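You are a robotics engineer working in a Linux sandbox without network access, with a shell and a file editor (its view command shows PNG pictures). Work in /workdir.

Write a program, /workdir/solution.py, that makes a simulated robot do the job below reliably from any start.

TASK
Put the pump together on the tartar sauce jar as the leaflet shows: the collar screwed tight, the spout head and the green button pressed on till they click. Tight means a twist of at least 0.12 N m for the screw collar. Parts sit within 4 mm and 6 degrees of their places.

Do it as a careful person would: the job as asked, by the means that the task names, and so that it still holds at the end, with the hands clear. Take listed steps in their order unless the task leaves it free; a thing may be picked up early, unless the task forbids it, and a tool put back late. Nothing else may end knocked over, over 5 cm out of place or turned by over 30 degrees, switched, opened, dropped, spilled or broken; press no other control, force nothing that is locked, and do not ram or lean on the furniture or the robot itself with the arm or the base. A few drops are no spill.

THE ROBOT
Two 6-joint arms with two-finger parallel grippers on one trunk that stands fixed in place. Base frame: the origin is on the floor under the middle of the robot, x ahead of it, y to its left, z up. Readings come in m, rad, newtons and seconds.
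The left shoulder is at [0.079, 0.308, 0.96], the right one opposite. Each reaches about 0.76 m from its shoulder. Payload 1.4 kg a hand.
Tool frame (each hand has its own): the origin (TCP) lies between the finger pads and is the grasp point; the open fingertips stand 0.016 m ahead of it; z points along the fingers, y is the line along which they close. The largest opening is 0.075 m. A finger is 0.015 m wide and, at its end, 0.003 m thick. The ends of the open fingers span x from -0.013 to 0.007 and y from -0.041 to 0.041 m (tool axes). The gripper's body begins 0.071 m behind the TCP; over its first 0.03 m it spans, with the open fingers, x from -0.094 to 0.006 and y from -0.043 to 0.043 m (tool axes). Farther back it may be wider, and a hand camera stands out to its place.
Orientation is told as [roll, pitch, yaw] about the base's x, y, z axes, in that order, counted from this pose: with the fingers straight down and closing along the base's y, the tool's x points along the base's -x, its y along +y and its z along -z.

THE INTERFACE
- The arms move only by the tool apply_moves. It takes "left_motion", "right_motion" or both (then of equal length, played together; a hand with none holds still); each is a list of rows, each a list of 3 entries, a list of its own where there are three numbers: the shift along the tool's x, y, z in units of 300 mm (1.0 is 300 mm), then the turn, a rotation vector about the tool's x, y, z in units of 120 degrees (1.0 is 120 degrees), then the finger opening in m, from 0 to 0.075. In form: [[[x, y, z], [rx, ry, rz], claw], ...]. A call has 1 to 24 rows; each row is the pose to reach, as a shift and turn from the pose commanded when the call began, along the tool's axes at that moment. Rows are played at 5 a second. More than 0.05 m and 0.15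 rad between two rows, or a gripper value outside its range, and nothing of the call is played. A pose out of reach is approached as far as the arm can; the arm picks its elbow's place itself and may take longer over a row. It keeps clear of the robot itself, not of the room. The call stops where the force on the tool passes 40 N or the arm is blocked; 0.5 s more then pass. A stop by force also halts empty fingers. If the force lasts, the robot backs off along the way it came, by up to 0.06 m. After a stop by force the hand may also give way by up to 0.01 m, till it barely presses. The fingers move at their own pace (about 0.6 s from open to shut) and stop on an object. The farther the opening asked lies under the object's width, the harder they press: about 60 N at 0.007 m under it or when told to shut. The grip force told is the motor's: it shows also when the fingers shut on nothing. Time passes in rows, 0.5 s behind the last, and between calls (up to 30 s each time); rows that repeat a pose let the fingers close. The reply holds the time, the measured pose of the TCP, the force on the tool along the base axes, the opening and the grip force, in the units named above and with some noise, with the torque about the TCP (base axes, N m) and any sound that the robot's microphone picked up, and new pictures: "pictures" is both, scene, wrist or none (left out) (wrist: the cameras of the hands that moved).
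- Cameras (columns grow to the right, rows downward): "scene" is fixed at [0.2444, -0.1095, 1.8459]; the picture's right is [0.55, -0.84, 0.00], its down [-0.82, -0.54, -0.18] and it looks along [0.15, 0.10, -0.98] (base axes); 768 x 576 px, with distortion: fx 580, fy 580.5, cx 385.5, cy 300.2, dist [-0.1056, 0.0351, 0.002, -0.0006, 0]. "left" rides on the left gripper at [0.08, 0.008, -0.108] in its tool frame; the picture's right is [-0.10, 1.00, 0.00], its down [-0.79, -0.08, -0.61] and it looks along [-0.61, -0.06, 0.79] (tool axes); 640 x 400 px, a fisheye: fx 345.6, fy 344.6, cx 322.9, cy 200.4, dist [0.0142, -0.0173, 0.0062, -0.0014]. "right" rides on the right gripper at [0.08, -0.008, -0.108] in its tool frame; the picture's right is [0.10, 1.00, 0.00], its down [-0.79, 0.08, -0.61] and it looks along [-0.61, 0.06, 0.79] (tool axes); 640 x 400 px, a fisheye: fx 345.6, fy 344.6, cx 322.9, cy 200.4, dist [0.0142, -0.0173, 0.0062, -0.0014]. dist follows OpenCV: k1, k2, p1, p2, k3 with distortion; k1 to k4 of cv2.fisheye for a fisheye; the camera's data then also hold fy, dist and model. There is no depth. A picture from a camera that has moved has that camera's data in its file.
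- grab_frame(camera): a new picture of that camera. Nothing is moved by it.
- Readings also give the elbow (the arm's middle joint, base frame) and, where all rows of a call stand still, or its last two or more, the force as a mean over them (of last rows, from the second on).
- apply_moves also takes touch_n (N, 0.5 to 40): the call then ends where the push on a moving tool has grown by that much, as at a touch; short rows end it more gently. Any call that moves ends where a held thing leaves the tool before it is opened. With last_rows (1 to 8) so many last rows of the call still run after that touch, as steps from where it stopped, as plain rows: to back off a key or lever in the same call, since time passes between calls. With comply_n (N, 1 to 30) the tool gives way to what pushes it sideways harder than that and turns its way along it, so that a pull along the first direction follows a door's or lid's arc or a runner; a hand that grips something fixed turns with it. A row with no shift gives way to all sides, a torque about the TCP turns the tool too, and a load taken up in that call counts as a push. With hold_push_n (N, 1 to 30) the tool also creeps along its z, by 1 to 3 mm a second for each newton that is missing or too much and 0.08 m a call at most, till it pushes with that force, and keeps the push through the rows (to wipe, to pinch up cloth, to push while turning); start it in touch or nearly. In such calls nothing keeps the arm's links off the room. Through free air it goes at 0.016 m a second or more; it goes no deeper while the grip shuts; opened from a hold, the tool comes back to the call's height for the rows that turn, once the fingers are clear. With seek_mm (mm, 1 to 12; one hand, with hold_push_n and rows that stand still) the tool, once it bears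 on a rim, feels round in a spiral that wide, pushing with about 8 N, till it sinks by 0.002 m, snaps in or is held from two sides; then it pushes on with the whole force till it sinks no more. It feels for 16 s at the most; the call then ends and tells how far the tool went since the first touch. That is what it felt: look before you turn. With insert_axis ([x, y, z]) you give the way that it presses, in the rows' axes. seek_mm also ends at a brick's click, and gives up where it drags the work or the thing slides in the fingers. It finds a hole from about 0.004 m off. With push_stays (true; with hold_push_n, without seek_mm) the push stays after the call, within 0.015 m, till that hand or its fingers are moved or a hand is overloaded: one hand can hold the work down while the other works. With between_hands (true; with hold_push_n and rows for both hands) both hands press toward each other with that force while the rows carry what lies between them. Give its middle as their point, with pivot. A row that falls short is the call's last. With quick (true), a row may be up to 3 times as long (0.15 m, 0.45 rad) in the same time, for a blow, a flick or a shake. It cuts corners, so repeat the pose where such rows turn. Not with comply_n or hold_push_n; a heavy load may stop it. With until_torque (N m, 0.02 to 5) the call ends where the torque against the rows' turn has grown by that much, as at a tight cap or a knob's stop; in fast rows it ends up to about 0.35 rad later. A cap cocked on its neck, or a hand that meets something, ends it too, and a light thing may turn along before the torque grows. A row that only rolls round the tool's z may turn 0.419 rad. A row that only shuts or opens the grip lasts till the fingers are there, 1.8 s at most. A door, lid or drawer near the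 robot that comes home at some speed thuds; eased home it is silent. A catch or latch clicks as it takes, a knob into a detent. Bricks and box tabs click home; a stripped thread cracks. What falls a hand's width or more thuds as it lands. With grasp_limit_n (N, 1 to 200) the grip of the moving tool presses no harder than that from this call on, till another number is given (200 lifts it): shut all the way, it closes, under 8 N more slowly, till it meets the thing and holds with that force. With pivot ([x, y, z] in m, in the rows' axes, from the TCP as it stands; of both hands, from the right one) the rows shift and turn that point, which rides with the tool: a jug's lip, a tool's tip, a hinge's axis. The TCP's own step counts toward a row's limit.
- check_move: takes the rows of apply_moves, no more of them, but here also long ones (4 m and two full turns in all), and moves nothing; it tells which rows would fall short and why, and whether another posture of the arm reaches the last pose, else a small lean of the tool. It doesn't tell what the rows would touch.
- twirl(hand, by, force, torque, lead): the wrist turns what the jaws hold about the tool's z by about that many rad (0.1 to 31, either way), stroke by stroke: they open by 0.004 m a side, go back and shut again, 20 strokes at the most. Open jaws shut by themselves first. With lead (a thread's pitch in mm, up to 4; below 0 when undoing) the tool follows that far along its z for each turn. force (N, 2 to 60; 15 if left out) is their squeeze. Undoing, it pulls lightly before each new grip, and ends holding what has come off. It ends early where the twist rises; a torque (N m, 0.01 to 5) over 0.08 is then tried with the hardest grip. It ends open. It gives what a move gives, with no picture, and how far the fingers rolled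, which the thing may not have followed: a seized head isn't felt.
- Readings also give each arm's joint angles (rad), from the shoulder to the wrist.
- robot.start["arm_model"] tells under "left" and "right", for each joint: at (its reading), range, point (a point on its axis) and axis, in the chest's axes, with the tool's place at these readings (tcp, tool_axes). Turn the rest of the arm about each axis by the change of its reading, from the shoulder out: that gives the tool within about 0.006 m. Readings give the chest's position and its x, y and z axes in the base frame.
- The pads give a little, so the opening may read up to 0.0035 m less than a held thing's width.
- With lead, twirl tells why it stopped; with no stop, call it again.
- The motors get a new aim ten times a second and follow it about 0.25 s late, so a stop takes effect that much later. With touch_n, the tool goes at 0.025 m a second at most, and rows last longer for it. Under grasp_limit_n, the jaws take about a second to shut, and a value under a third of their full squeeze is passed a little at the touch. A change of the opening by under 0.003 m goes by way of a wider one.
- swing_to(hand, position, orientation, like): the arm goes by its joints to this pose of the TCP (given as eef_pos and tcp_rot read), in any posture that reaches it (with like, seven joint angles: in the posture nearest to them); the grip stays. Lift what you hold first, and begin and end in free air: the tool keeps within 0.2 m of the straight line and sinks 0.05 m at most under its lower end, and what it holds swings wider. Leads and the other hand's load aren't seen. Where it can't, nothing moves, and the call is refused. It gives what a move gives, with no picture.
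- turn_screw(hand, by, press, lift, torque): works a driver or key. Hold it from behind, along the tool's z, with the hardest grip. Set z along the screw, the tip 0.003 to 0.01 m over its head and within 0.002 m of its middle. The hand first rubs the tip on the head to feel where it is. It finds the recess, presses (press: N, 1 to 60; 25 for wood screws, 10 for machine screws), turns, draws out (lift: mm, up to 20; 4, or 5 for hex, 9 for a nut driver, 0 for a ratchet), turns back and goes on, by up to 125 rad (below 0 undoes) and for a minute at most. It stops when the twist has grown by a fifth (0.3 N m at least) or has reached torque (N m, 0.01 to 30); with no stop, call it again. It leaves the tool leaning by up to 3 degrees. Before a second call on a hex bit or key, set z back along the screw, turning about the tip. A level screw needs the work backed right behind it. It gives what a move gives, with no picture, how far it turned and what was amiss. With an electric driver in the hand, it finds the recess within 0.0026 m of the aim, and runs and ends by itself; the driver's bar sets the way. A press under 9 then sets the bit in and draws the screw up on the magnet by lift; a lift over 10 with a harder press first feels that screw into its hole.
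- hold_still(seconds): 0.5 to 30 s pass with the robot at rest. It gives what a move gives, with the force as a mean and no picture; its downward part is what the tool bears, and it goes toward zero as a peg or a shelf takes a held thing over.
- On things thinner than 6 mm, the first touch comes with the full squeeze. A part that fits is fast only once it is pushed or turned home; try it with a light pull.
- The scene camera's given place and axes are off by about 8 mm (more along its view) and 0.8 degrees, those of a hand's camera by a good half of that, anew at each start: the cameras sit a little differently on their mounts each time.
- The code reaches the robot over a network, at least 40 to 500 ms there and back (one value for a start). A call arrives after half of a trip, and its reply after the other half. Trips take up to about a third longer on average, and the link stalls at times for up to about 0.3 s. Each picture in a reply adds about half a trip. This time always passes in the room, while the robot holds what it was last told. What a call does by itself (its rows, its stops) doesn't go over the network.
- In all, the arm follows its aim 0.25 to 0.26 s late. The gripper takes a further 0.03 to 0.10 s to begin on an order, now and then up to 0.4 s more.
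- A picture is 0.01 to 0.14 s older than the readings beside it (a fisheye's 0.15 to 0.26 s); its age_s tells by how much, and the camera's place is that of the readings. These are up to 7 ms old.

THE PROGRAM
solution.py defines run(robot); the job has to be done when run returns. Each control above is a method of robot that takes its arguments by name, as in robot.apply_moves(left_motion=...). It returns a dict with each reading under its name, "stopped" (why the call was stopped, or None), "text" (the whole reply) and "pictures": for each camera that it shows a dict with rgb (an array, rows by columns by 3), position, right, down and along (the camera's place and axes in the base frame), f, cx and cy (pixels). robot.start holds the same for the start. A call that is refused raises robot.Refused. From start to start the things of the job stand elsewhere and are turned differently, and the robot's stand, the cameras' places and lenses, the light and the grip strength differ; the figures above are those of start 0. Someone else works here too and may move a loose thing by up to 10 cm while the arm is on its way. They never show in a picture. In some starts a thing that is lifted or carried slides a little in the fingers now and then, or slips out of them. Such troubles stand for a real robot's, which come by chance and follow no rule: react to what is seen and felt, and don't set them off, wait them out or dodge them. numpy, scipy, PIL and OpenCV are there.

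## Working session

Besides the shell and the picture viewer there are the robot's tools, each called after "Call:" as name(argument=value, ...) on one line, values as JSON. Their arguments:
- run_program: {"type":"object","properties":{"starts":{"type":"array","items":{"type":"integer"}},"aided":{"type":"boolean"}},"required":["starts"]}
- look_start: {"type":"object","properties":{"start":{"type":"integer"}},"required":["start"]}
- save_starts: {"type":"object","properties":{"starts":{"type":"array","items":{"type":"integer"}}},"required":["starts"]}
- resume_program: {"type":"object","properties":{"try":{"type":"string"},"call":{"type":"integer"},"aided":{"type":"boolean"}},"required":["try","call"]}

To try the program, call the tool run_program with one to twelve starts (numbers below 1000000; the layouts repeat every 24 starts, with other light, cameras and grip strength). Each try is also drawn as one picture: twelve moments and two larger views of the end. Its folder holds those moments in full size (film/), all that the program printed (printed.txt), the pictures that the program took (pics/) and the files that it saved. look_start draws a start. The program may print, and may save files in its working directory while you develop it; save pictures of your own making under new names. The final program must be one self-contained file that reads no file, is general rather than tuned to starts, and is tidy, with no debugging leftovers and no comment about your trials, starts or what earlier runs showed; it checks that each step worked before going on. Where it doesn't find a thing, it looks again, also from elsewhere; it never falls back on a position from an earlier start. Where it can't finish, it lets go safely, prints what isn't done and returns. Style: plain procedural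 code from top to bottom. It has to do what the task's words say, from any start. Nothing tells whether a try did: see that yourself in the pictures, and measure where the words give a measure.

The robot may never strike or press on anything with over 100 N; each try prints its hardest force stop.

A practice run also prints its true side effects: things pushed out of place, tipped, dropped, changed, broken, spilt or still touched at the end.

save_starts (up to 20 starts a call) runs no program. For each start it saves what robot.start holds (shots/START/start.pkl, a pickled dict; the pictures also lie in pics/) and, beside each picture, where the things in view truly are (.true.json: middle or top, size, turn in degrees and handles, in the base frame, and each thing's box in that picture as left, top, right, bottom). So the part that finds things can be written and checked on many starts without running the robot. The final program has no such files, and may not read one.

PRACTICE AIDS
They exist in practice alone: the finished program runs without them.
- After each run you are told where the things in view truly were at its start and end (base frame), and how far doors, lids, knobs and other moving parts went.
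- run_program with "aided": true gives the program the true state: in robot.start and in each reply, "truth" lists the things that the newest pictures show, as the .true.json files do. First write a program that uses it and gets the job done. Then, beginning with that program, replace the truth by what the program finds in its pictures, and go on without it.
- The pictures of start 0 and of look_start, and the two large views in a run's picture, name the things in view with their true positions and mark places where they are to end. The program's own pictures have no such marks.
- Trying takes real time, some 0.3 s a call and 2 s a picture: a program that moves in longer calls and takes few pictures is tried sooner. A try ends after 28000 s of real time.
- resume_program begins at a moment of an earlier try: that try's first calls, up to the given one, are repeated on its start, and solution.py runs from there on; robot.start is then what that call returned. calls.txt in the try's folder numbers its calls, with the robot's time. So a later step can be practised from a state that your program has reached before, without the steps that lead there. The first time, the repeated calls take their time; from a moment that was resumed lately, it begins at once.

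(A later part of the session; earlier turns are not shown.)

```bash
cd /workdir; cat src/35_fit* src/40_move*
```

```text
# ---------------------------------------------------------------- fitting shapes to pictures

def freedom(*spreads, axes=np.eye(3), about=np.zeros(3)):
    """Shifts along and turns about the axes, the turns round a point that far from the thing's origin."""
    columns = np.kron(np.eye(2), axes) * spreads
    columns[:3] += np.cross(about, columns[3:].T).T
    return columns


def in_sight(view, points, blockers):
    """The pixels of points, and which of them show in the picture."""
    pixels, size = project(view, points), view["rgb"].shape[1::-1]
    inside = (pixels > 3).all(1) & (pixels < np.subtract(size, 4)).all(1) & ((points - view["pose"][0]) @ view["pose"][1][:, 2] > 0)
    inside[inside] = sample(view["clear"], pixels[inside]) > 0
    inside[inside] = ~hidden(view["pose"][0], points[inside], blockers)
    return pixels, inside


def coil_picture(view, thing):
    """The picture with the gaps between a spring's coils filled in."""
    pitch = .007 * view["f"] / norm(thing["pose"][0] - view["pose"][0])
    key = "coils", int(pitch / 2) * 2 + 3
    if key not in view:
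        grey = cv2.GaussianBlur(np.log(view["rgb"].astype(np.float32) + 20), (0, 0), .6)
        disc = cv2.getStructuringElement(cv2.MORPH_ELLIPSE, (5, 5))
        wires = np.maximum(cv2.morphologyEx(grey, cv2.MORPH_BLACKHAT, disc), cv2.morphologyEx(grey, cv2.MORPH_TOPHAT, disc)).max(-1)
        disc = cv2.getStructuringElement(cv2.MORPH_ELLIPSE, (key[1], key[1]))
        filled = cv2.GaussianBlur(cv2.dilate(cv2.morphologyEx(np.clip(wires, .05, .25), cv2.MORPH_CLOSE, disc), np.ones((3, 3))), (0, 0), 1)
        view[key] = np.dstack([(filled * 800).astype(np.uint8)] * 3)
    return view[key]


def trace(view, thing, others, reach):
    """Looks for edges across those of a thing, as far as reach. Gives the places and the strengths of the best
    few at each point, in pixels, and how the thing's edges and the camera move them."""
    eye = view["pose"][0]
    points, along = edges(thing, eye)
    pixels, shown = in_sight(view, points, placed(thing_solids([thing] + others) + view["solids"]))
    points, along, pixels = points[shown], along[shown], pixels[shown]
    moves = (project(view, points + np.eye(3)[:, None] * 1e-4) - pixels) / 1e-4
    tangents = unit(np.einsum("kij,ik->ij", moves, along))
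    normals = tangents[:, ::-1] * [1, -1]
    scale = view["f"] / norm(thing["pose"][0] + thing["pose"][1] @ SHAPES[thing["kind"]][0]["middle"] - eye)
    count = int(2 * min(reach * scale + 4, 40))
    offsets = np.arange(-count, count + 1) / 2
    across = pixels[:, None, None] + offsets[:, None, None] * normals[:, None, None] + np.array([-1.5, 0, 1.5])[:, None] * tangents[:, None, None]
    image = coil_picture(view, thing) if thing["kind"] == "spring" else view["rgb"]
    values = np.log(sample(image, np.clip(across, 0, np.subtract(image.shape[1::-1], 1))).astype(np.float32) + 20)
    level = values.mean(2)
    rise = np.maximum(norm(level[:, 4:] - level[:, :-4]) - .4 * norm(values[:, 2:-2, 2] - values[:, 2:-2, 0]), 0)
    before, here, after = rise[:, :-2], rise[:, 1:-1], rise[:, 2:]
    peaks = np.where((here > before) & (here >= after), here, 0)
    best = np.argsort(-peaks / (1 + (offsets[3:-3] / count) ** 2), 1)[:, :2 + count // 7]
    before, here, after, peaks = (np.take_along_axis(a, best, 1) for a in (before, here, after, peaks))
    places = offsets[3:-3][best] + np.clip(.25 * (after - before) / np.maximum(2 * here - before - after, 1e-6), -.25, .25)
    shifts = np.einsum("kij,ij->ik", moves, normals)
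    return dict(places=places, strengths=peaks ** 2 / (peaks ** 2 + .02), scale=np.full(len(points), scale), span=np.full(len(points), count - 2.0),
                sharpness=np.full(len(points), 1.8 if thing["kind"] == "spring" else .9),
                slopes=np.hstack([shifts, np.cross(points - thing["pose"][0], shifts)]),
                camera_slopes=-np.hstack([shifts, np.cross(points - eye, shifts)]), pixels=pixels)


def agreement(found, shifts, blur):
    """How well each found edge agrees with the thing's edges, shifted by so many pixels."""
    width = np.hypot(found["scale"] * blur, found["sharpness"])[:, None]
    return found["strengths"] * np.exp(-.5 * ((found["places"] - shifts[..., None]) / width) ** 2), width[:, 0]


def fit(things, freedoms, views, others, search=0.0, slack=None):
    """Moves the things till their edges lie on those in the views.

    Each thing's freedom has for its columns the shifts and turns that it may well have; slack has the same for each view.
    With search it first tries places as far off as that. Each thing's "score" then tells how well it fits, from 0 to 1.
    """
    bodies, freedoms = things + (views if slack else []), freedoms + (slack or [])
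    ends = np.cumsum([0] + [freedom.shape[1] for freedom in freedoms])
    moved, picker = np.zeros(ends[-1]), np.random.default_rng(0)
    for reach, blurs in ([(search, (.002, .0015))] if search else []) + [(.003, (.001, .0007, .0004)), (.001, (.0004, .0002, 0))]:
        traces = []
        for i, thing in enumerate(things):
            for k, view in enumerate(views):
                found = trace(view, thing, others + things[:i] + things[i + 1:], reach)
                found["rows"], found["owner"] = np.zeros((len(found["scale"]), ends[-1])), np.full(len(found["scale"]), i)
                found["rows"][:, ends[i]:ends[i + 1]] = found["slopes"] @ freedoms[i]
                if slack:
                    j = len(things) + k
                    found["rows"][:, ends[j]:ends[j + 1]] = found["camera_slopes"] @ freedoms[j]
                for key in ("places", "strengths"):
                    found[key] = np.pad(found[key], ((0, 0), (0, 13 - found[key].shape[1])))
                traces.append(found)
        found = {key: np.concatenate([part[key] for part in traces]) for key in traces[0]}
        used = max(np.count_nonzero(found["strengths"].any(0)), 1)
        found.update(places=found["places"][:, :used], strengths=found["strengths"][:, :used])
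        step, rows = np.zeros(ends[-1]), found["rows"]
        for i in [i for i in [*range(len(things), len(bodies)), *range(len(things))] if reach == search and freedoms[i].any()]:
            own = np.flatnonzero(rows[:, ends[i]:ends[i + 1]].any(1))
            own = {key: value[own[::len(own) // 250 + 1]] for key, value in found.items()}
            for width, blur in ((1.0, search / 5), (.4, search / 8), (.15, search / 12)):
                tries = np.tile(step, (300, 1))
                tries[1:, ends[i]:ends[i + 1]] += picker.normal(size=(299, ends[i + 1] - ends[i])) * width
                step = tries[np.argmax(agreement(own, tries @ own["rows"].T, blur)[0].max(-1).sum(-1) - .5 * (tries ** 2).sum(1))]
        for blur in np.repeat(blurs, 3):
            shares, width = agreement(found, rows @ step, blur)
            shares = shares ** 2 / (shares.sum(1, keepdims=True) + .1)
            weights = shares.sum(1) / width ** 2
            matrix = rows.T * weights @ rows + np.eye(ends[-1])
            step = np.linalg.solve(matrix, rows.T @ ((shares * found["places"]).sum(1) / width ** 2) - moved)
        moved += step
        for i, body in enumerate(bodies):
            body["pose"] = nudge(body["pose"], freedoms[i] @ step[ends[i]:ends[i + 1]])
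    hits = agreement(found, rows @ step, .0002)[0].max(1) - np.minimum(found["strengths"].sum(1) / found["span"], .5)
    doubt = np.linalg.inv(matrix)
    for i, thing in enumerate(things):
        own, block = found["owner"] == i, slice(ends[i], ends[i + 1])
        thing.update(score=hits[own].sum() / (own.sum() + 10), seen=own.sum(), doubt=freedoms[i] @ doubt[block, block] @ freedoms[i].T)


# ---------------------------------------------------------------- moving among things

def skin(part, spacing, radius):
    """Balls (x, y, z, radius) that cover one of the hand's blocks."""
    corners = part["corners"].reshape(2, 2, 2, 3)
    counts = [int(norm(np.diff(corners, axis=k)).max() / spacing) + 2 for k in range(3)]
    grid = np.einsum("ai,bj,ck,ijkd->abcd", *(np.linspace([1, 0], [0, 1], count) for count in counts), corners)
    outside = np.ones(counts, bool)
    outside[1:-1, 1:-1, 1:-1] = False
    return np.c_[grid[outside], np.full(outside.sum(), radius)]


FINGER_SKINS = [np.vstack([skin(parts[0], .01, 0), skin(parts[1], .016, .001), skin(parts[2], .02, .003)]) for parts in FINGER_BLOCKS]
HAND_SKIN = np.vstack([skin(HAND_BLOCKS[0], .02, .005), skin(HAND_BLOCKS[1], .03, .01), np.linspace([-.01, 0, -.135, .018], [.088, 0, -.116, .026], 6)])


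def arm_balls(arm, q, gap, load=None):
    """Middles and radii of balls that cover the arm at joint angles q, with the thing that it carries."""
    balls = [HAND_SKIN] + [balls + [0, side * gap / 2, 0, 0] for side, balls in zip((-1, 1), FINGER_SKINS)]
    if load:
        balls.append(np.pad(edges(dict(load, pose=load["grasp"]), np.array([1.0, 0, 0]))[0], ((0, 0), (0, 1))))
    balls, (position, axes), joints = np.vstack(balls), true_pose(arm, q), chain(arm, q)[2]
    links = np.concatenate([np.linspace(joints[..., j, :], joints[..., j + 1, :], count, axis=-2) for j, count in ((1, 5), (2, 6), (3, 3))], -2)
    return np.concatenate([position[..., None, :] + balls[:, :3] @ back(axes), links], -2), np.r_[balls[:, 3], np.full(links.shape[-2], .055)]


def distance(things, points, sideways=0.0, within=.06):
    """How far points are from the things, as far as that is within the limit; sideways widens the things."""
    flat = points.reshape(-1, 3).astype(np.float32)
    far = np.full(len(flat), within, np.float32)
    for thing in things:
        parts, (position, axes) = SHAPES[thing["kind"]], thing["pose"]
        size = max(norm(part["middle"] - parts[0]["middle"]) + part["size"] for part in parts) + within
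        offsets = flat - (position + axes @ parts[0]["middle"]).astype(np.float32)
        near = np.flatnonzero(np.einsum("ij,ij->i", offsets, offsets) < size ** 2)
        for part in parts if len(near) else []:
            origin, turned = compose(thing["pose"], part["pose"])
            local = (flat[near] - origin) @ turned
            out = np.hypot(*np.maximum(np.abs(local[:, :2]) - part["half"][:2], 0).T) - part["radius"] - sideways
            over = np.maximum(part["low"] - local[:, 2], local[:, 2] - part["high"])
            far[near] = np.minimum(far[near], np.where((out > 0) & (over > 0), np.hypot(out, over), np.maximum(out, over)))
    return far.reshape(points.shape[:-1])


def room(things, balls, others=None, table=TABLE):
    """How much room balls have to the table, to the things and to other balls."""
    points, radii = balls
    far = np.minimum(points[..., 2] - table, distance(things, points, .002, .09))
    some = (np.arange(len(radii)) % 3 == 0) | (radii > .015)
    for group in (others[1] > others[1].max() - .02, others[1] <= others[1].max() - .02) if others else ():
        apart, nearest = cKDTree(others[0][..., group, :].reshape(-1, 3)).query(points[..., some, :], distance_upper_bound=.2)
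        far[..., some] = np.minimum(far[..., some], apart - others[1][group][nearest % group.sum()] - .015)
    return (far - radii).min(-1)


def other_arm(world, arm):
    return world["arms"]["right" if arm["side"] > 0 else "left"]


def present_balls(arm):
    return arm_balls(arm, arm["q"], arm["gap"], arm["held"])


def lying(world, *but):
    """The known things that no hand holds."""
    held = [arm["held"] for arm in world["arms"].values()]
    return [thing for thing in world["things"] if not any(thing is other for other in held + list(but))]


def named(world, kind):
    return next(thing for thing in world["things"] if thing["kind"] == kind)


def forget(world, *things):
    world["things"] = [thing for thing in world["things"] if not any(thing is other for other in things)]


def lose(thing, words):
    thing["lost"] = True
    raise Setback(words)


def check_hold(arm):
    """Raises a setback if what the hand carried has left its fingers."""
    if arm["held"] and arm["gap"] < arm["held"]["least gap"]:
        thing, arm["held"] = arm["held"], None
        lose(thing, f"the {thing['kind']} slipped out of the fingers")


def go_along(world, arm, path, free=True, **options):
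    reply = follow(world, {arm["name"]: path + path[-1:]}, free, **options)
    check_hold(arm)
    if reply["stopped"] and free:
        raise Setback(f"the {arm['name']} arm was stopped: {reply['stopped']}")
    return reply


def go_straight(world, arm, goal, step=.012, free=True, **options):
    return go_along(world, arm, tool_line(arm, goal, step), free, **options)


def dip(world, arm, drop):
    """Lowers the hand by the shoulder alone, so that friction keeps the other joints where they are."""
    step = np.eye(6)[1] * -drop / chain(arm, arm["q"])[1][2, 1]
    return go_along(world, arm, list(np.linspace(arm["q"], arm["q"] + step, int(abs(drop) / .004) + 2)[1:]), free=False)


def find_way(world, arm, goal):
    """The shortest of some ways to the joint angles that keeps clear of everything, and the room that it has to spare."""
    things, others, gap = lying(world), present_balls(other_arm(world, arm)), max(arm["gap"], arm["opening"])
    ends, picker = np.array([arm["q"], goal]), np.random.default_rng(1)
    end_room, end_places = room(things, arm_balls(arm, ends, gap, arm["held"]), others), true_pose(arm, ends)[0]
    vias = []
    for q, outward in zip(ends, heading(-arm["side"] * ends[:, 0])):
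        shifts = np.array([rise * UP - draw * outward for rise, draw in ((.05, 0), (.1, .03), (.16, .07), (.02, .08), (.08, .16), (.22, .15))])
        position, axes = true_pose(arm, q)
        high = np.array([q[0], -.1, 1.5, .9, 1.57, q[5]])
        vias.append([q, *solve(arm, (position + shifts, axes), q)[0], (q + high) / 2, high])
    ways = [np.array([ends[0], first, second, ends[1]]) for first in vias[0] for second in vias[1]]
    ways.sort(key=lambda way: np.abs(np.diff(way, axis=0) * [1.5, 1.5, 1.2, .7, .6, .4]).max(1).sum() + .1 * np.diff(way, axis=0).any(1).sum())
    best = -np.inf, None
    for count in range(len(ways) + 60):
        way = ways[count] if count < len(ways) else best[1] + picker.normal(size=(4, 6)) * [[0], [.15], [.15], [0]]
        way[1:3] = np.clip(way[1:3], np.minimum(arm["range"][:, 0] + .05, ends.min(0)), np.maximum(arm["range"][:, 1] - .05, ends.max(0)))
        path = [q for first, second in zip(way, way[1:]) if (first != second).any() for q in joint_line(arm, first, second)] or [goal]
        steps = np.vstack([path, (np.array(path[1:] + path[-1:]) + path) / 2])
        away = norm(true_pose(arm, steps)[0][:, None] - end_places)
        need = np.minimum((end_room - .002 + .2 * away).min(1), .025)
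        spare = (room(things, arm_balls(arm, steps, gap, arm["held"]), others) - need).min()
        best = max(best, (spare, way, path), key=lambda found: found[0])
        if spare >= 0:
            break
    note("travel", arm["name"], count, "spare", best[0], "ends", end_room * 1e3, "rows", len(best[2]))  #DBG
    return best[2], best[0]


def travel(world, arm, goal, then=None):
    """Takes the arm to the joint angles. Where it is to go on to those of then, the other arm makes way if need be."""
    other = other_arm(world, arm)
    if then is not None and (room([], arm_balls(arm, np.array([goal, then]), WIDE, arm["held"]), present_balls(other), -np.inf) < .025).any():
        park(world, other)
    path, spare = find_way(world, arm, goal)
    if spare < 0 and then is not None and not parked(other):
        park(world, other)
        path, spare = find_way(world, arm, goal)
    if spare < -.012:
        raise Setback(f"no free way for the {arm['name']} arm")
    arm["fix"] = SAME
    go_along(world, arm, path)


def rest_angles(arm):
    return solve(arm, (np.array([.2, .5 * arm["side"], 1.0]), tool_axes(.3 * arm["side"], .1)))[0]


def parked(arm):
    return np.abs(arm["q"] - rest_angles(arm)).max() < .1


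def park(world, arm):
    if not parked(arm):
        travel(world, arm, rest_angles(arm))


def strain(q):
    """How awkward postures are: near full stretch or near the ends of the wrist's travel."""
    near_ends = [(.95 - q[..., 2]) / .4, (q[..., 2] - 2.5) / .3, (np.abs(q[..., 3]) - 1.3) / .2, (np.abs(q[..., 5]) - 1.6) / .3,
                 (np.abs(q[..., 0]) - .8) / .3]
    return sum(np.maximum(excess, 0) ** 2 for excess in near_ends) + (q[..., 4] - 1.57) ** 2 + .5 * (np.abs(q[..., 5]) - .9) ** 2


def ease(arm, poses, rises, gap, things, others=None):
    """What it costs the arm to bring the tool down to each of the poses through the rises; infinite where it can't."""
    position, axes = poses[0].reshape(-1, 3), poses[1].reshape(-1, 3, 3)
    cost, left, q = np.zeros(len(position)), np.flatnonzero(axes[:, 2, 2] < .2), None
    for rise in rises:
        if len(left):
            q, reached = solve(arm, (position[left] + rise * UP, axes[left]), q)
            left, q = left[reached], q[reached]
        if len(left):
            free = room(things, arm_balls(arm, q, gap), others)
            cost[left] = np.maximum(cost[left], strain(q) + (np.maximum(min(rise * .7, .015) - free, 0) / .006) ** 2)
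            left, q = left[free > -.0005], q[free > -.0005]
    cost[np.setdiff1d(np.arange(len(cost)), left)] = np.inf
    return cost.reshape(poses[0].shape[:-1])


def look(world, *arms):
    """Placed views from the cameras of these arms, which stand still for it."""
    pictures = command(world, {arm["name"]: [arm["aim"]] for arm in arms}, pictures="wrist")["pictures"]
    for arm in arms:
        check_hold(arm)
    views = [new_view(world, arm["name"], pictures[arm["name"]]) for arm in arms]
    expected = [expected_pose(world, view) for view in views]  #DBG
    register(world, views, .015)
    for view, was in zip(views, expected):  #DBG
        view["truth"] = world["reply"].get("truth")  #DBG
        world.setdefault("shots", []).append(view)  #DBG
        note("  look", view["name"], len(world["shots"]) - 1, "ties", view["ties"], pose_error(view["pose"], was) * 1e3, "t", view["t"])  #DBG
    return views


def adopt(world, views):
    """Takes the cameras' places in fitted views for where the hands truly are."""
    for view in views:
        arm = world["arms"][view["name"]]
        arm["fix"] = compose(arm["fix"], compose(invert(tool_pose(arm)), compose(view["pose"], invert(arm["camera"]))))


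def watch(world, arm, target, facing=None, drop=.0, slopes=(.2, .35, .5, .7, .95), distances=(.21, .24, .28, .34)):
    """Brings the arm's camera to look at a point, toward the heading facing or else across the other camera's line of sight.

    It leaves the other hand room to go down by drop.
    """
    azimuth, slope, far = (a.ravel() for a in np.meshgrid(np.arange(-2.4, 2.41, .2), slopes, distances))
    lines, other = heading(azimuth) * np.cos(slope)[:, None] - UP * np.sin(slope)[:, None], other_arm(world, arm)
    axes = tool_axes(azimuth, 1.15 - slope)
    poses, cost = (target - lines * far[:, None] - axes @ arm["camera"][0], axes), 8 * far + np.abs(slope - slopes[0])
    points, radii = present_balls(other)
    cost -= .4 * (norm(poses[0] - tool_pose(arm)[0]) < .02)
    if facing is None:
        cost += 3 * (heading(azimuth) @ unit((target - compose(tool_pose(other), other["camera"])[0]) * [1, 1, 0])) ** 2
    else:
        cost -= 4 * np.cos(azimuth - facing)
    cost += ease(arm, raised(poses, -.02), [.02], WIDE, lying(world), (np.stack([points, points - UP * drop / 2, points - UP * drop]), radii + world["elbow room"]))
    blockers = placed(thing_solids([thing for thing in lying(world) if distance([thing], target) > .02]))
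    for k in np.argsort(cost)[:min(30, np.isfinite(cost).sum())]:
        if not hidden(target - lines[k] * far[k], target[None], blockers)[0]:
            note("watch", arm["name"], azimuth[k], slope[k], far[k], cost[k])  #DBG
            arm["opening"] = WIDE
            if norm(poses[0][k] - tool_pose(arm)[0]) > .02 or arm["gap"] < WIDE - .005:
                travel(world, arm, solve(arm, (poses[0][k], poses[1][k]))[0])
            return True
    return False
```

```bash
cd /workdir; cat src/45_find* src/50_plan*
```

```text
# ---------------------------------------------------------------- finding things

CELL = .004
LEVELS = np.array([.004, .009, .017, .026, .045, .065, .09, .118])
GRID = np.stack(np.meshgrid(np.arange(.244, .8, CELL), np.arange(-.6, .6, CELL), TABLE, indexing="ij"), -1)[:, :, 0]
# How things look beside the table's wood: lightness, blueness, greenness and fine detail, and how much each varies.
COLOURS = {"wood": ((0, .01, 0, -4.9), (.2, .07, .025, .5)), "board": ((-.19, .58, -.08, -5.1), (.15, .04, .025, .45)),
           "jar": ((-.3, .4, -.04, -4.4), (.45, .1, .04, .8)), "lid": ((-.12, .48, -.07, -5), (.2, .05, .025, .55)),
           "barrel": ((-.03, .34, -.05, -5.1), (.2, .09, .025, .45)), "ball": ((-.16, .34, -.06, -2.95), (.18, .13, .03, .45)),
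           "spring": ((-.18, .33, -.06, -2.7), (.2, .18, .03, .4)), "plunger": ((-.45, .32, -.06, -4.6), (.13, .1, .03, .55)),
           "collar": ((-1.08, .49, -.08, -3.9), (.28, .08, .04, 1)), "ring": ((-.6, 1.38, -.12, -2.6), (.35, .22, .06, .8)),
           "spout": ((.18, .44, -.06, -4.1), (.25, .07, .025, .65)), "button": ((-.46, .63, .45, -4.1), (.22, .15, .13, .9)),
           "leaflet": ((.1, .44, -.06, -4), (.4, .08, .03, 1.2))}
# The parts of each shape whose upper rims are looked for as well.
RIMS = {"jar": (1,), "lid": (0, 1), "barrel": (1, 2), "collar": (0,)}
UNROUND = ("jar", "lid", "spout", "pump board", "spout board")
LEAST_SCORE = .14


def colour_picture(view):
    """The view in the terms of COLOURS."""
    if "colours" not in view:
        logs = np.log(cv2.GaussianBlur(view["rgb"].astype(np.float32), (0, 0), .8) + 8)
        table = GRID[::4, ::4].reshape(-1, 3)
        pixels = project(view, table)
        seen = sample(logs, pixels)
        wood = (sample(view["free"], pixels) > 0) & (seen[:, 0] - seen[:, 2] > .2) & ((table - view["pose"][0]) @ view["pose"][1][:, 2] > 0)
        logs -= np.median(seen[wood], 0) if wood.sum() > 10 else (5.1, 4.9, 4.6)
        light = logs.mean(-1)
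        detail = np.log(cv2.GaussianBlur(np.abs(light - cv2.medianBlur(light, 5)), (0, 0), 1.5) + .004)
        view["colours"] = np.dstack([light, logs[..., 2] - logs[..., 0], logs[..., 1] - (logs[..., 0] + logs[..., 2]) / 2, detail]).astype(np.float32)
    return view["colours"]


def likeness(colours, name):
    mean, spread = np.float32(COLOURS[name])
    off = (colours - mean) / spread
    return (1 + np.einsum("ij,ij->i", off, off) / 8) ** -6 / spread.prod()


def floor_height(things, points):
    """The height of the table under points, or of the board that lies there, or of the lid on the jar."""
    flat, boards = points * [1, 1, 0] + UP * TABLE, [thing for thing in things if "board" in thing["kind"]]
    lids = [thing for thing in things if thing["kind"] == "lid" and thing.get("seated")]
    return TABLE + .008 * (distance(boards, flat + UP * .002, within=.01) < 0) + .1275 * (distance(lids, flat + UP * .126, within=.01) < 0)


def carve(views, floor, names, levels=LEVELS):
    """For each of the named colours, how much each cell over the floor shows it in all the views."""
    cells = (floor + levels[:, None, None, None] * UP).reshape(-1, 3).astype(np.float32)
    sums, counts = np.full((len(names), len(cells)), np.log(.1), np.float32), np.ones(len(cells), np.float32)
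    for view in views:
        pose = tuple(part.astype(np.float32) for part in view["pose"])
        near = np.flatnonzero(((cells - pose[0]) @ pose[1][:, 2] > .08) & ((view["name"] == "scene") | (norm(cells - pose[0]) < .6)))
        pixels = project(view, cells[near], pose)
        shown = sample(view["free"], pixels) > 0
        near, colours = near[shown], sample(colour_picture(view), pixels[shown])
        wood, board = likeness(colours, "wood") * 3 + 10, likeness(colours, "board")
        for row, name in zip(sums, names):
            own = likeness(colours, name)
            row[near] += np.log(own / (own + wood + board * (name != "board")) + .04)
        counts[near] += 1
    return dict(zip(names, np.exp(sums / counts).reshape((len(names), len(levels)) + floor.shape[:2])))


def level_edges(views, cells):
    """The edges that all views agree on at the height of the cells, as directions of twice their angle."""
    sums, counts = np.zeros(cells.shape[:2] + (2,), np.float32), np.full(cells.shape[:2] + (1,), 1.5, np.float32)
    for view in views:
        pixels = project(view, cells).astype(np.float32)
        shown = (sample(view["free"], pixels) > 0) & (unit(view["pose"][0] - cells)[..., 2] > .25) & ((cells - view["pose"][0]) @ view["pose"][1][:, 2] > .08)
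        shown = cv2.erode(np.uint8(shown), np.ones((3, 3), np.uint8))[..., None]
        fine = cv2.remap(colour_picture(view), cv2.resize(pixels, None, fx=3, fy=3), None, cv2.INTER_LINEAR)[..., :2]
        x, y = (cv2.Sobel(fine, -1, k, 1 - k, scale=1 / 4) for k in (0, 1))
        turned = np.dstack([(x * x - y * y).sum(-1), 2 * (x * y).sum(-1)]) / ((x * x + y * y).sum(-1, keepdims=True) + .005)
        sums += cv2.resize(turned, cells.shape[1::-1], interpolation=cv2.INTER_AREA) * shown
        counts += shown
    return sums / counts


def rim_score(part, pose, field):
    """How well the upper rim of a thing's part lies on the edges, with the thing over each cell."""
    on_top = part["points"][:, 2] > part["high"] - .0001
    cells, twice = part["points"][on_top] @ pose[1].T / CELL, 2 * np.arctan2(*(part["along"][on_top] @ pose[1].T).T[1::-1])
    ticks = np.arange(-20, 21)
    marks = np.maximum(1 - np.abs(ticks - cells[:, :2, None]), 0)
    kernels = np.einsum("pi,pj,pk->kij", marks[:, 0], marks[:, 1], -heading(twice)[:, :2] / len(twice))
    return sum(cv2.filter2D(field[..., k], -1, kernels[k], borderType=cv2.BORDER_CONSTANT) for k in (0, 1))


def find_leaflet(white):
    """The leaflet that stands behind the work, if its foot shows in a carved level, and the cells that it hides."""
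    labels = cv2.connectedComponents(cv2.morphologyEx(np.uint8(cv2.blur(white, (3, 3)) > .25), cv2.MORPH_OPEN, np.ones((3, 9), np.uint8)))[1]
    mask = (labels == np.bincount(labels[-2], labels[-2] > 0).argmax()) & (labels > 0)
    columns, behind = np.flatnonzero(mask.any(0)), cv2.dilate(np.uint8(mask), np.ones((7, 9), np.uint8)) > 0
    if not 40 < len(columns) < 160:
        return [], behind
    x, y, _ = GRID[mask.argmax(0)[columns], columns].T
    slopes = np.linspace(-.25, .25, 21)
    fronts = np.median(x - slopes[:, None] * (y - y.mean()), 1)
    best = (np.abs(x - slopes[:, None] * (y - y.mean()) - fronts[:, None]) < CELL).sum(1).argmax()
    return [dict(kind="leaflet", pose=(np.array([fronts[best], y.mean(), TABLE]), turn(-slopes[best] * UP)))], behind


def attitudes(kind):
    """The ways in which a thing may rest, as poses over a point of the floor."""
    yaws = {"jar": (10, 90), "lid": (10, 90), "spout": (12, 360), "pump board": (6, 180), "spout board": (6, 180)}.get(kind, (1, 1))
    poses = [(np.zeros(3), turn(UP * np.radians(yaw))) for yaw in range(0, yaws[1], yaws[0])]
    leans = {"barrel": (.6, 1.52), "spring": (np.pi / 2,), "plunger": (1.63,), "ring": (np.pi / 2,)}.get(kind, ())
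    for lean in leans:
        for yaw in range(0, 180 if lean == np.pi / 2 else 360, 15):
            axes = turn(UP * np.radians(yaw)) @ turn([0, lean, 0])
            poses.append((UP * SHAPES[kind][0]["radius"] * np.sin(lean) - axes[:, 2] * [1, 1, 0] * SHAPES[kind][0]["high"] / 2, axes))
    return poses


def guesses(kind, views, volume, floor, things):
    """The likeliest places of a thing in a carved volume, each with its "colour" score."""
    half = int(max(norm(part["middle"]) + part["size"] for part in SHAPES[kind]) / CELL) + 4
    around = np.stack(np.meshgrid(LEVELS[:len(volume)], *[np.arange(-half, half + 1) * CELL] * 2, indexing="ij"), -1)[..., [1, 2, 0]]
    cells = floor + LEVELS[:len(volume), None, None, None] * UP
    found, volume = [], volume * (distance(things, cells, within=.01) > .003)
    rims = [(SHAPES[kind][k], level_edges(views, floor + UP * SHAPES[kind][k]["high"])) for k in RIMS.get(kind, ())]
    for position, axes in attitudes(kind):
        far = distance([dict(kind=kind, pose=(position, axes))], around, within=.02)
        inside = far < 0
        beside = (far > .004) & (far < .009) & inside.any((1, 2), keepdims=True) & ~inside.any(0)
        kernel = np.float32(inside / inside.sum() - .7 * beside / beside.sum())
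        score = sum(cv2.filter2D(level, -1, weights, borderType=cv2.BORDER_CONSTANT) for level, weights in zip(volume, kernel) if weights.any())
        if axes[2, 2] < .99:
            score = score * (.6 if kind == "ring" else .9)
        elif rims:
            score = score + sum(rim_score(part, (position, axes), field) for part, field in rims) * 2 / len(rims)
        peaks = np.argwhere((score == cv2.dilate(score, np.ones((7, 7)))) & (score > .03))
        for i, k in peaks[np.argsort(-score[tuple(peaks.T)])[:12]]:
            found.append(dict(kind=kind, pose=(floor[i, k] + position, axes), colour=score[i, k]))
    if kind == "plunger":
        found += [dict(kind=kind, pose=compose(thing["pose"], (np.array([.08, .065, .008]), np.eye(3))), colour=.4) for thing in things if thing["kind"] == "spout board"]
    kept = []
    for guess in sorted(found, key=lambda guess: -guess["colour"]):
        middle, up = middle_of(guess), guess["pose"][1][:, 2]
        twins = [norm(middle_of(other) - middle) < .025 and abs(other["pose"][1][:, 2] @ up) > .9 for other in kept]
        if len(kept) < 4 and not any(twins) and distance(things, middle + UP * .012) > -.001:
            kept.append(guess)
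    return kept


def best_views(views, thing, things, count=7):
    """The views that show most of a thing, taken in turn from the different cameras."""
    ranked = {}
    for view in views:
        points = edges(thing, view["pose"][0])[0][::3]
        share = in_sight(view, points, placed(thing_solids(things) + view["solids"]))[1].mean()
        if share > .15:
            ranked.setdefault(view["name"], []).append((-share * view["f"] / norm(middle_of(thing) - view["pose"][0]), view))
    ranked = [(worth / (1 + k), view) for own in ranked.values() for k, (worth, view) in enumerate(sorted(own, key=lambda pair: pair[0]))]
    return [view for _, view in sorted(ranked, key=lambda pair: pair[0])[:count]]


def tipped(guess, downhill, lean):
    """The guess leaning that way from a board's edge, with its lowest point on the table."""
    tip = turn(np.cross(UP, downhill) * lean)
    pose = middle_of(guess) + tip @ (guess["pose"][0] - middle_of(guess)), tip @ guess["pose"][1]
    return dict(guess, pose=raised(pose, TABLE - edges(dict(guess, pose=pose), UP * 9)[0][:, 2].min()))


def refine(guess, views, things):
    """The guess fitted to the views: as it is, or else tilted, as on the edge of a board."""
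    kind, views, guess = guess["kind"], best_views(views, guess, things), dict(guess, score=0.0)
    size, twist, upright = SHAPES[kind][0]["size"], .06 * (kind in UNROUND), lean_of(guess["pose"][1]) < .1
    if not views:
        return guess
    if kind == "ball":
        fit([guess], [freedom(.001, .001, .0003, 0, 0, 0)], views, things)
        return dict(guess, score=guess["colour"] * .7)
    spokes, tries = heading(np.arange(24) * np.pi / 12), []
    low = floor_height(things, middle_of(guess) + spokes * size) < TABLE + .004
    if upright and 0 < low.mean() < 1 and kind not in ("jar", "pump board", "spout board"):
        tries = [tipped(guess, unit(spokes[low].mean(0)), np.arcsin(min(.008 / size / share, .7))) for share in (.9, 1.25, 1.7)]
    if upright:
        fit([guess], [freedom(.003, .003, .0004, .003, .03 * (kind == "spout") + .003, twist, axes=guess["pose"][1])], views, things, .007)
    else:
        tries = [dict(guess)]
    for tilted in tries:
        lean, about = min(.0015 / size, .08) + .05 * (not upright), middle_of(tilted) - tilted["pose"][0]
        fit([tilted], [freedom(.003, .003, .0015, lean, lean, twist if upright else .1, about=about)], views, things, .008)
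    return max([guess] + tries, key=lambda found: found["score"] + .02 * (found is guess))


def tidy_axes(thing):
    """Turns a round thing's own axes about its axis till their y is level, and takes the end of a lying spring
    that is nearer to the robot for its top."""
    (position, axes), kind = thing["pose"], thing["kind"]
    if kind in ("spring", "ring") and axes[2, 2] < .5 and axes[:2, 2] @ (position[:2] - [.06, np.copysign(.3, position[1])]) > 0:
        position, axes = 2 * middle_of(thing) - position, axes * [1, -1, -1]
    if kind not in UNROUND:
        thing["pose"] = position, turn(UP * np.arctan2(axes[1, 2], axes[0, 2])) @ turn([0, lean_of(axes) * (lean_of(axes) > .03), 0])


def find(world, kinds, views, height=None):
    """Adds a thing of each of the kinds to the known things, on the floor or at a height. Returns the kinds that didn't show."""
    things, missing = world["things"], []
    floor = GRID + UP * height if height else GRID * [1, 1, 0] + UP * floor_height(things, GRID)[..., None]
    volumes = carve(views, floor, list({kind.split()[-1] for kind in kinds}), LEVELS[1:2] if "board" in kinds[0] else LEVELS)
    for kind in kinds:
        volume = volumes[kind.split()[-1]] * ~world["behind"]
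        tries = guesses(kind, views, volume, floor, things)
        if "board" in kind:
            tries += [dict(guess, pose=(guess["pose"][0], guess["pose"][1] * [-1, -1, 1])) for guess in tries]
        tries = [refine(guess, views, things) for guess in tries if guess["colour"] > .7 * tries[0]["colour"]]
        best = max(tries, key=lambda guess: guess["score"] + guess["colour"] / 2, default=None)
        note("find", kind, [(round(t["colour"], 2), round(t["score"], 2), round(np.degrees(lean_of(t["pose"][1])))) for t in tries], best and best["pose"][0] * 1e3)  #DBG
        if best and best["score"] > LEAST_SCORE:
            tidy_axes(best)
            things.append(best)
        else:
            missing.append(kind)
    return missing


def survey(world, views):
    """Finds the leaflet, the boards, the jar and the parts in the views of the look round."""
    leaflets, world["behind"] = find_leaflet(carve(views, GRID, ["leaflet"], LEVELS[:1])["leaflet"][0])
    choices = [list(leaflets), list(leaflets)]
    for world["things"], boards in zip(choices, (["pump board", "spout board"], ["spout board", "pump board"])):
        find(world, boards, views)
    world["things"] = max(choices, key=lambda things: sum(thing.get("score", 0) for thing in things))
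    find(world, ["jar", "lid", "ring", "ring", "button", "spout", "spring", "barrel", "plunger", "collar", "ball"], views)


def read_label(world, views):
    """Adds what the views tell of how much print there is on each of the jar's four sides."""
    jar = named(world, "jar")
    across, height = np.meshgrid(np.arange(-.036, .037, .001), np.arange(.04, .086, .001))
    for side, seen in enumerate(jar.setdefault("print", [[], [], [], []])):
        axes = jar["pose"][1] @ turn(UP * side * np.pi / 2)
        points = jar["pose"][0] + np.stack([across, 0 * across - .053, height], -1) @ axes.T
        for view in views:
            line = view["pose"][0] - points.mean((0, 1))
            sharpness = unit(line) @ -axes[:, 1] * view["f"] / norm(line)
            shown = in_sight(view, points[::3, ::3].reshape(-1, 3), placed(thing_solids(lying(world)) + view["solids"]))[1]
            if sharpness > 300 and shown.mean() > .5:
                grey = np.log(sample(view["rgb"], project(view, points)).mean(-1) + 15)
                marks = np.abs(cv2.GaussianBlur(grey, (0, 0), 1) - cv2.GaussianBlur(grey, (0, 0), 3))
                seen.append(np.median(marks[::3, ::3].ravel()[shown]))

# ---------------------------------------------------------------- planning grips

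PINCH = np.array([-.001, 0, .010])
YAWS, TILTS = np.meshgrid(np.arange(24) * np.pi / 12, np.radians([-60, -45, -30, -15, 0, 8, 16, 23, 30, 36, 42, 55, 70]), indexing="ij")
# For each part: how high up it the fingertips reach, its width there, and the turn after which it looks the same.
GRIPS = {"lid": (.014, .042, np.pi / 2), "barrel": (.1245, .042, 0), "ball": (.001, .014, 0), "spring": (.050, .022, 0), "plunger": (.080, .0114, 0),
         "collar": (.008, .053, 0), "ring": (.0012, .026, 0), "spout": (.011, .0296, 2 * np.pi), "button": (.0015, .0374, 0)}
AWKWARD = 6.0
JAR_REACH = .45


def grips(kind):
    """The tool's poses in a part's own frame at which it may be gripped, by yaw and tilt."""
    axes = tool_axes(YAWS, TILTS)
    height = GRIPS[kind][0] + .006 * np.cos(TILTS) + .007 * np.abs(np.sin(TILTS))
    return UP * height[..., None] - axes @ PINCH, axes


def grip_costs(kind):
    """What speaks against each grip on the part itself; the spout's tube has to lie between the fingers."""
    crosswise = np.abs(np.sin(YAWS)) * (kind == "spout")
    return 2 * (TILTS - .15) ** 2 + np.where(crosswise < np.where(np.cos(YAWS) > 0, .55, .3), 2 * crosswise, np.inf)


def same_turns(kind):
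    """The turns about its axis that leave a part looking the same, in steps of the grips' yaw."""
    return np.arange(0, 24, round(GRIPS[kind][2] * 12 / np.pi) or 1)


def lift_height(thing):
    """How far a hand is raised to be clear of the thing that it would grip."""
    return .055 if thing["kind"] in ("spring", "plunger", "lid", "collar", "spout") else .045


def pick_costs(arm, thing, things):
    kind, poses = thing["kind"], compose(thing["pose"], grips(thing["kind"]))
    cost = grip_costs(kind) + 40 * poses[1][..., 2, 1] ** 2
    if norm(thing["pose"][0][:2] - arm["points"][0][:2]) > .76:
        return cost + np.inf
    usable = cost < AWKWARD
    cost[usable] += ease(arm, (poses[0][usable], poses[1][usable]), (0, .015, lift_height(thing)), min(GRIPS[kind][1] + .014, WIDE), things + [thing])
    return np.where(usable, cost, np.inf)


def place_costs(arm, kind, place, rise, things):
    """The cost of each grip for setting a part down at the place, turned as suits it best."""
    cost = ease(arm, compose(place, grips(kind)), (0, rise / 2, rise), GRIPS[kind][1] + .008, things)
    return np.min([np.roll(cost, -steps, 0) for steps in same_turns(kind)], 0)


def best_grip(world, kind, costs):
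    """The least of the costs, which are given for each arm, with its arm and grip."""
    index, yaw, tilt = np.unravel_index(np.argmin(costs), np.shape(costs))
    note("grip", kind, np.min(costs, (1, 2)), np.degrees([YAWS[yaw, tilt], TILTS[yaw, tilt]]))  #DBG
    return np.min(costs), list(world["arms"].values())[index], tuple(part[yaw, tilt] for part in grips(kind))


def best_turn(world, arm, place, rise):
    """The place, turned as suits the arm best for setting down what it holds; None if no turn will do."""
    thing = arm["held"]
    axes = place[1] @ turn(np.multiply.outer(same_turns(thing["kind"]) * np.pi / 12, UP))
    poses = compose((np.broadcast_to(place[0], axes.shape[:-1]), axes), invert(thing["grasp"]))
    for lift in (.002, .006, .012):
        cost = ease(arm, raised(poses, lift), (0, rise / 2 - lift, rise - lift), arm["gap"] + .008, lying(world))
        if np.isfinite(cost.min()):
            return place[0], axes[cost.argmin()]


def plan_place(world, arm, place, rise):
    place = best_turn(world, arm, place, rise)
    if place is None:
        raise Setback(f"the {arm['held']['kind']} can't be brought to its place as it is held")
    return place


def fits_in(thing, place, things):
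    return distance(things, edges(dict(thing, pose=raised(place, .004)), UP * 9)[0]).min() > .002


def free_spots(thing, things, arms, count=8):
    """Places on the table or a board where a thing could stand with room for the fingers, the handiest for the arms first."""
    foot = norm(edges(dict(thing, pose=SAME), UP)[0][:, :2]).max()
    spots = GRID[::3, ::3].reshape(-1, 3)
    floors = floor_height(things, spots[:, None] + heading(np.arange(12) * np.pi / 6) * (foot + .008))
    spots = spots * [1, 1, 0] + UP * floors[:, :1]
    near = np.min([distance([other], np.c_[spots[:, :2], np.full(len(spots), TABLE + height)], within=.2) - foot - margin for other in things
                   for height, margin in ((.0135, .02), (.06, .05)) if "board" not in other["kind"]], 0)
    for board in [other for other in things if "board" in other["kind"]]:
        for part in SHAPES[board["kind"]][1:]:
            near = np.minimum(near, norm((spots - compose(board["pose"], part["pose"])[0])[:, :2]) - part["radius"] - foot - .02)
    reach = np.max([np.abs(norm(spots[:, :2] - arm["points"][0][:2]) - .39) for arm in arms], 0)
    cost = norm(spots - thing["pose"][0]) + 4 * np.maximum(reach - .08, 0) - 3 * np.minimum(near, .025)
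    cost[(near < 0) | (np.ptp(floors, axis=1) > 0) | (spots[:, 0] - foot < .285)] = np.inf
    chosen = []
    while len(chosen) < count and np.isfinite(cost.min()):
        chosen.append(spots[cost.argmin()])
        cost[norm(spots - chosen[-1]) < .07] = np.inf
    return chosen


def plan_shift(world, thing, picks, things, onward=(0, 0)):
    """The cost, arm, grip and place for standing a thing elsewhere, from where it is easy to take on at the onward costs."""
    kind, arms, best = thing["kind"], list(world["arms"].values()), (np.inf, None, None, None)
    first = np.min(picks, (1, 2)).argmin()
    last = (np.min(onward, (1, 2)) + (np.arange(2) != first)).argmin() if np.ndim(onward) > 1 else first
    for count, position in enumerate(free_spots(thing, things, [arms[first], arms[last]])):
        there = [ease(arm, compose((position, np.eye(3)), grips(kind)), (0, .02, .045), min(GRIPS[kind][1] + .014, WIDE), things) for arm in arms]
        for steps in range(24):
            turned = np.roll(there, -steps, 1)
            cost = np.min(turned + picks) + min(np.min(own + grip_costs(kind) + later) for own, later in zip(turned, onward)) + .3 * count
            place = position, turn(UP * steps * np.pi / 12)
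            if cost < best[0] and fits_in(thing, place, things):
                best = cost, turned + picks, place
        if best[0] < 3 + .5 * count:
            break
    return (best[0], *best_grip(world, kind, best[1])[1:], best[2]) if np.isfinite(best[0]) else best
```

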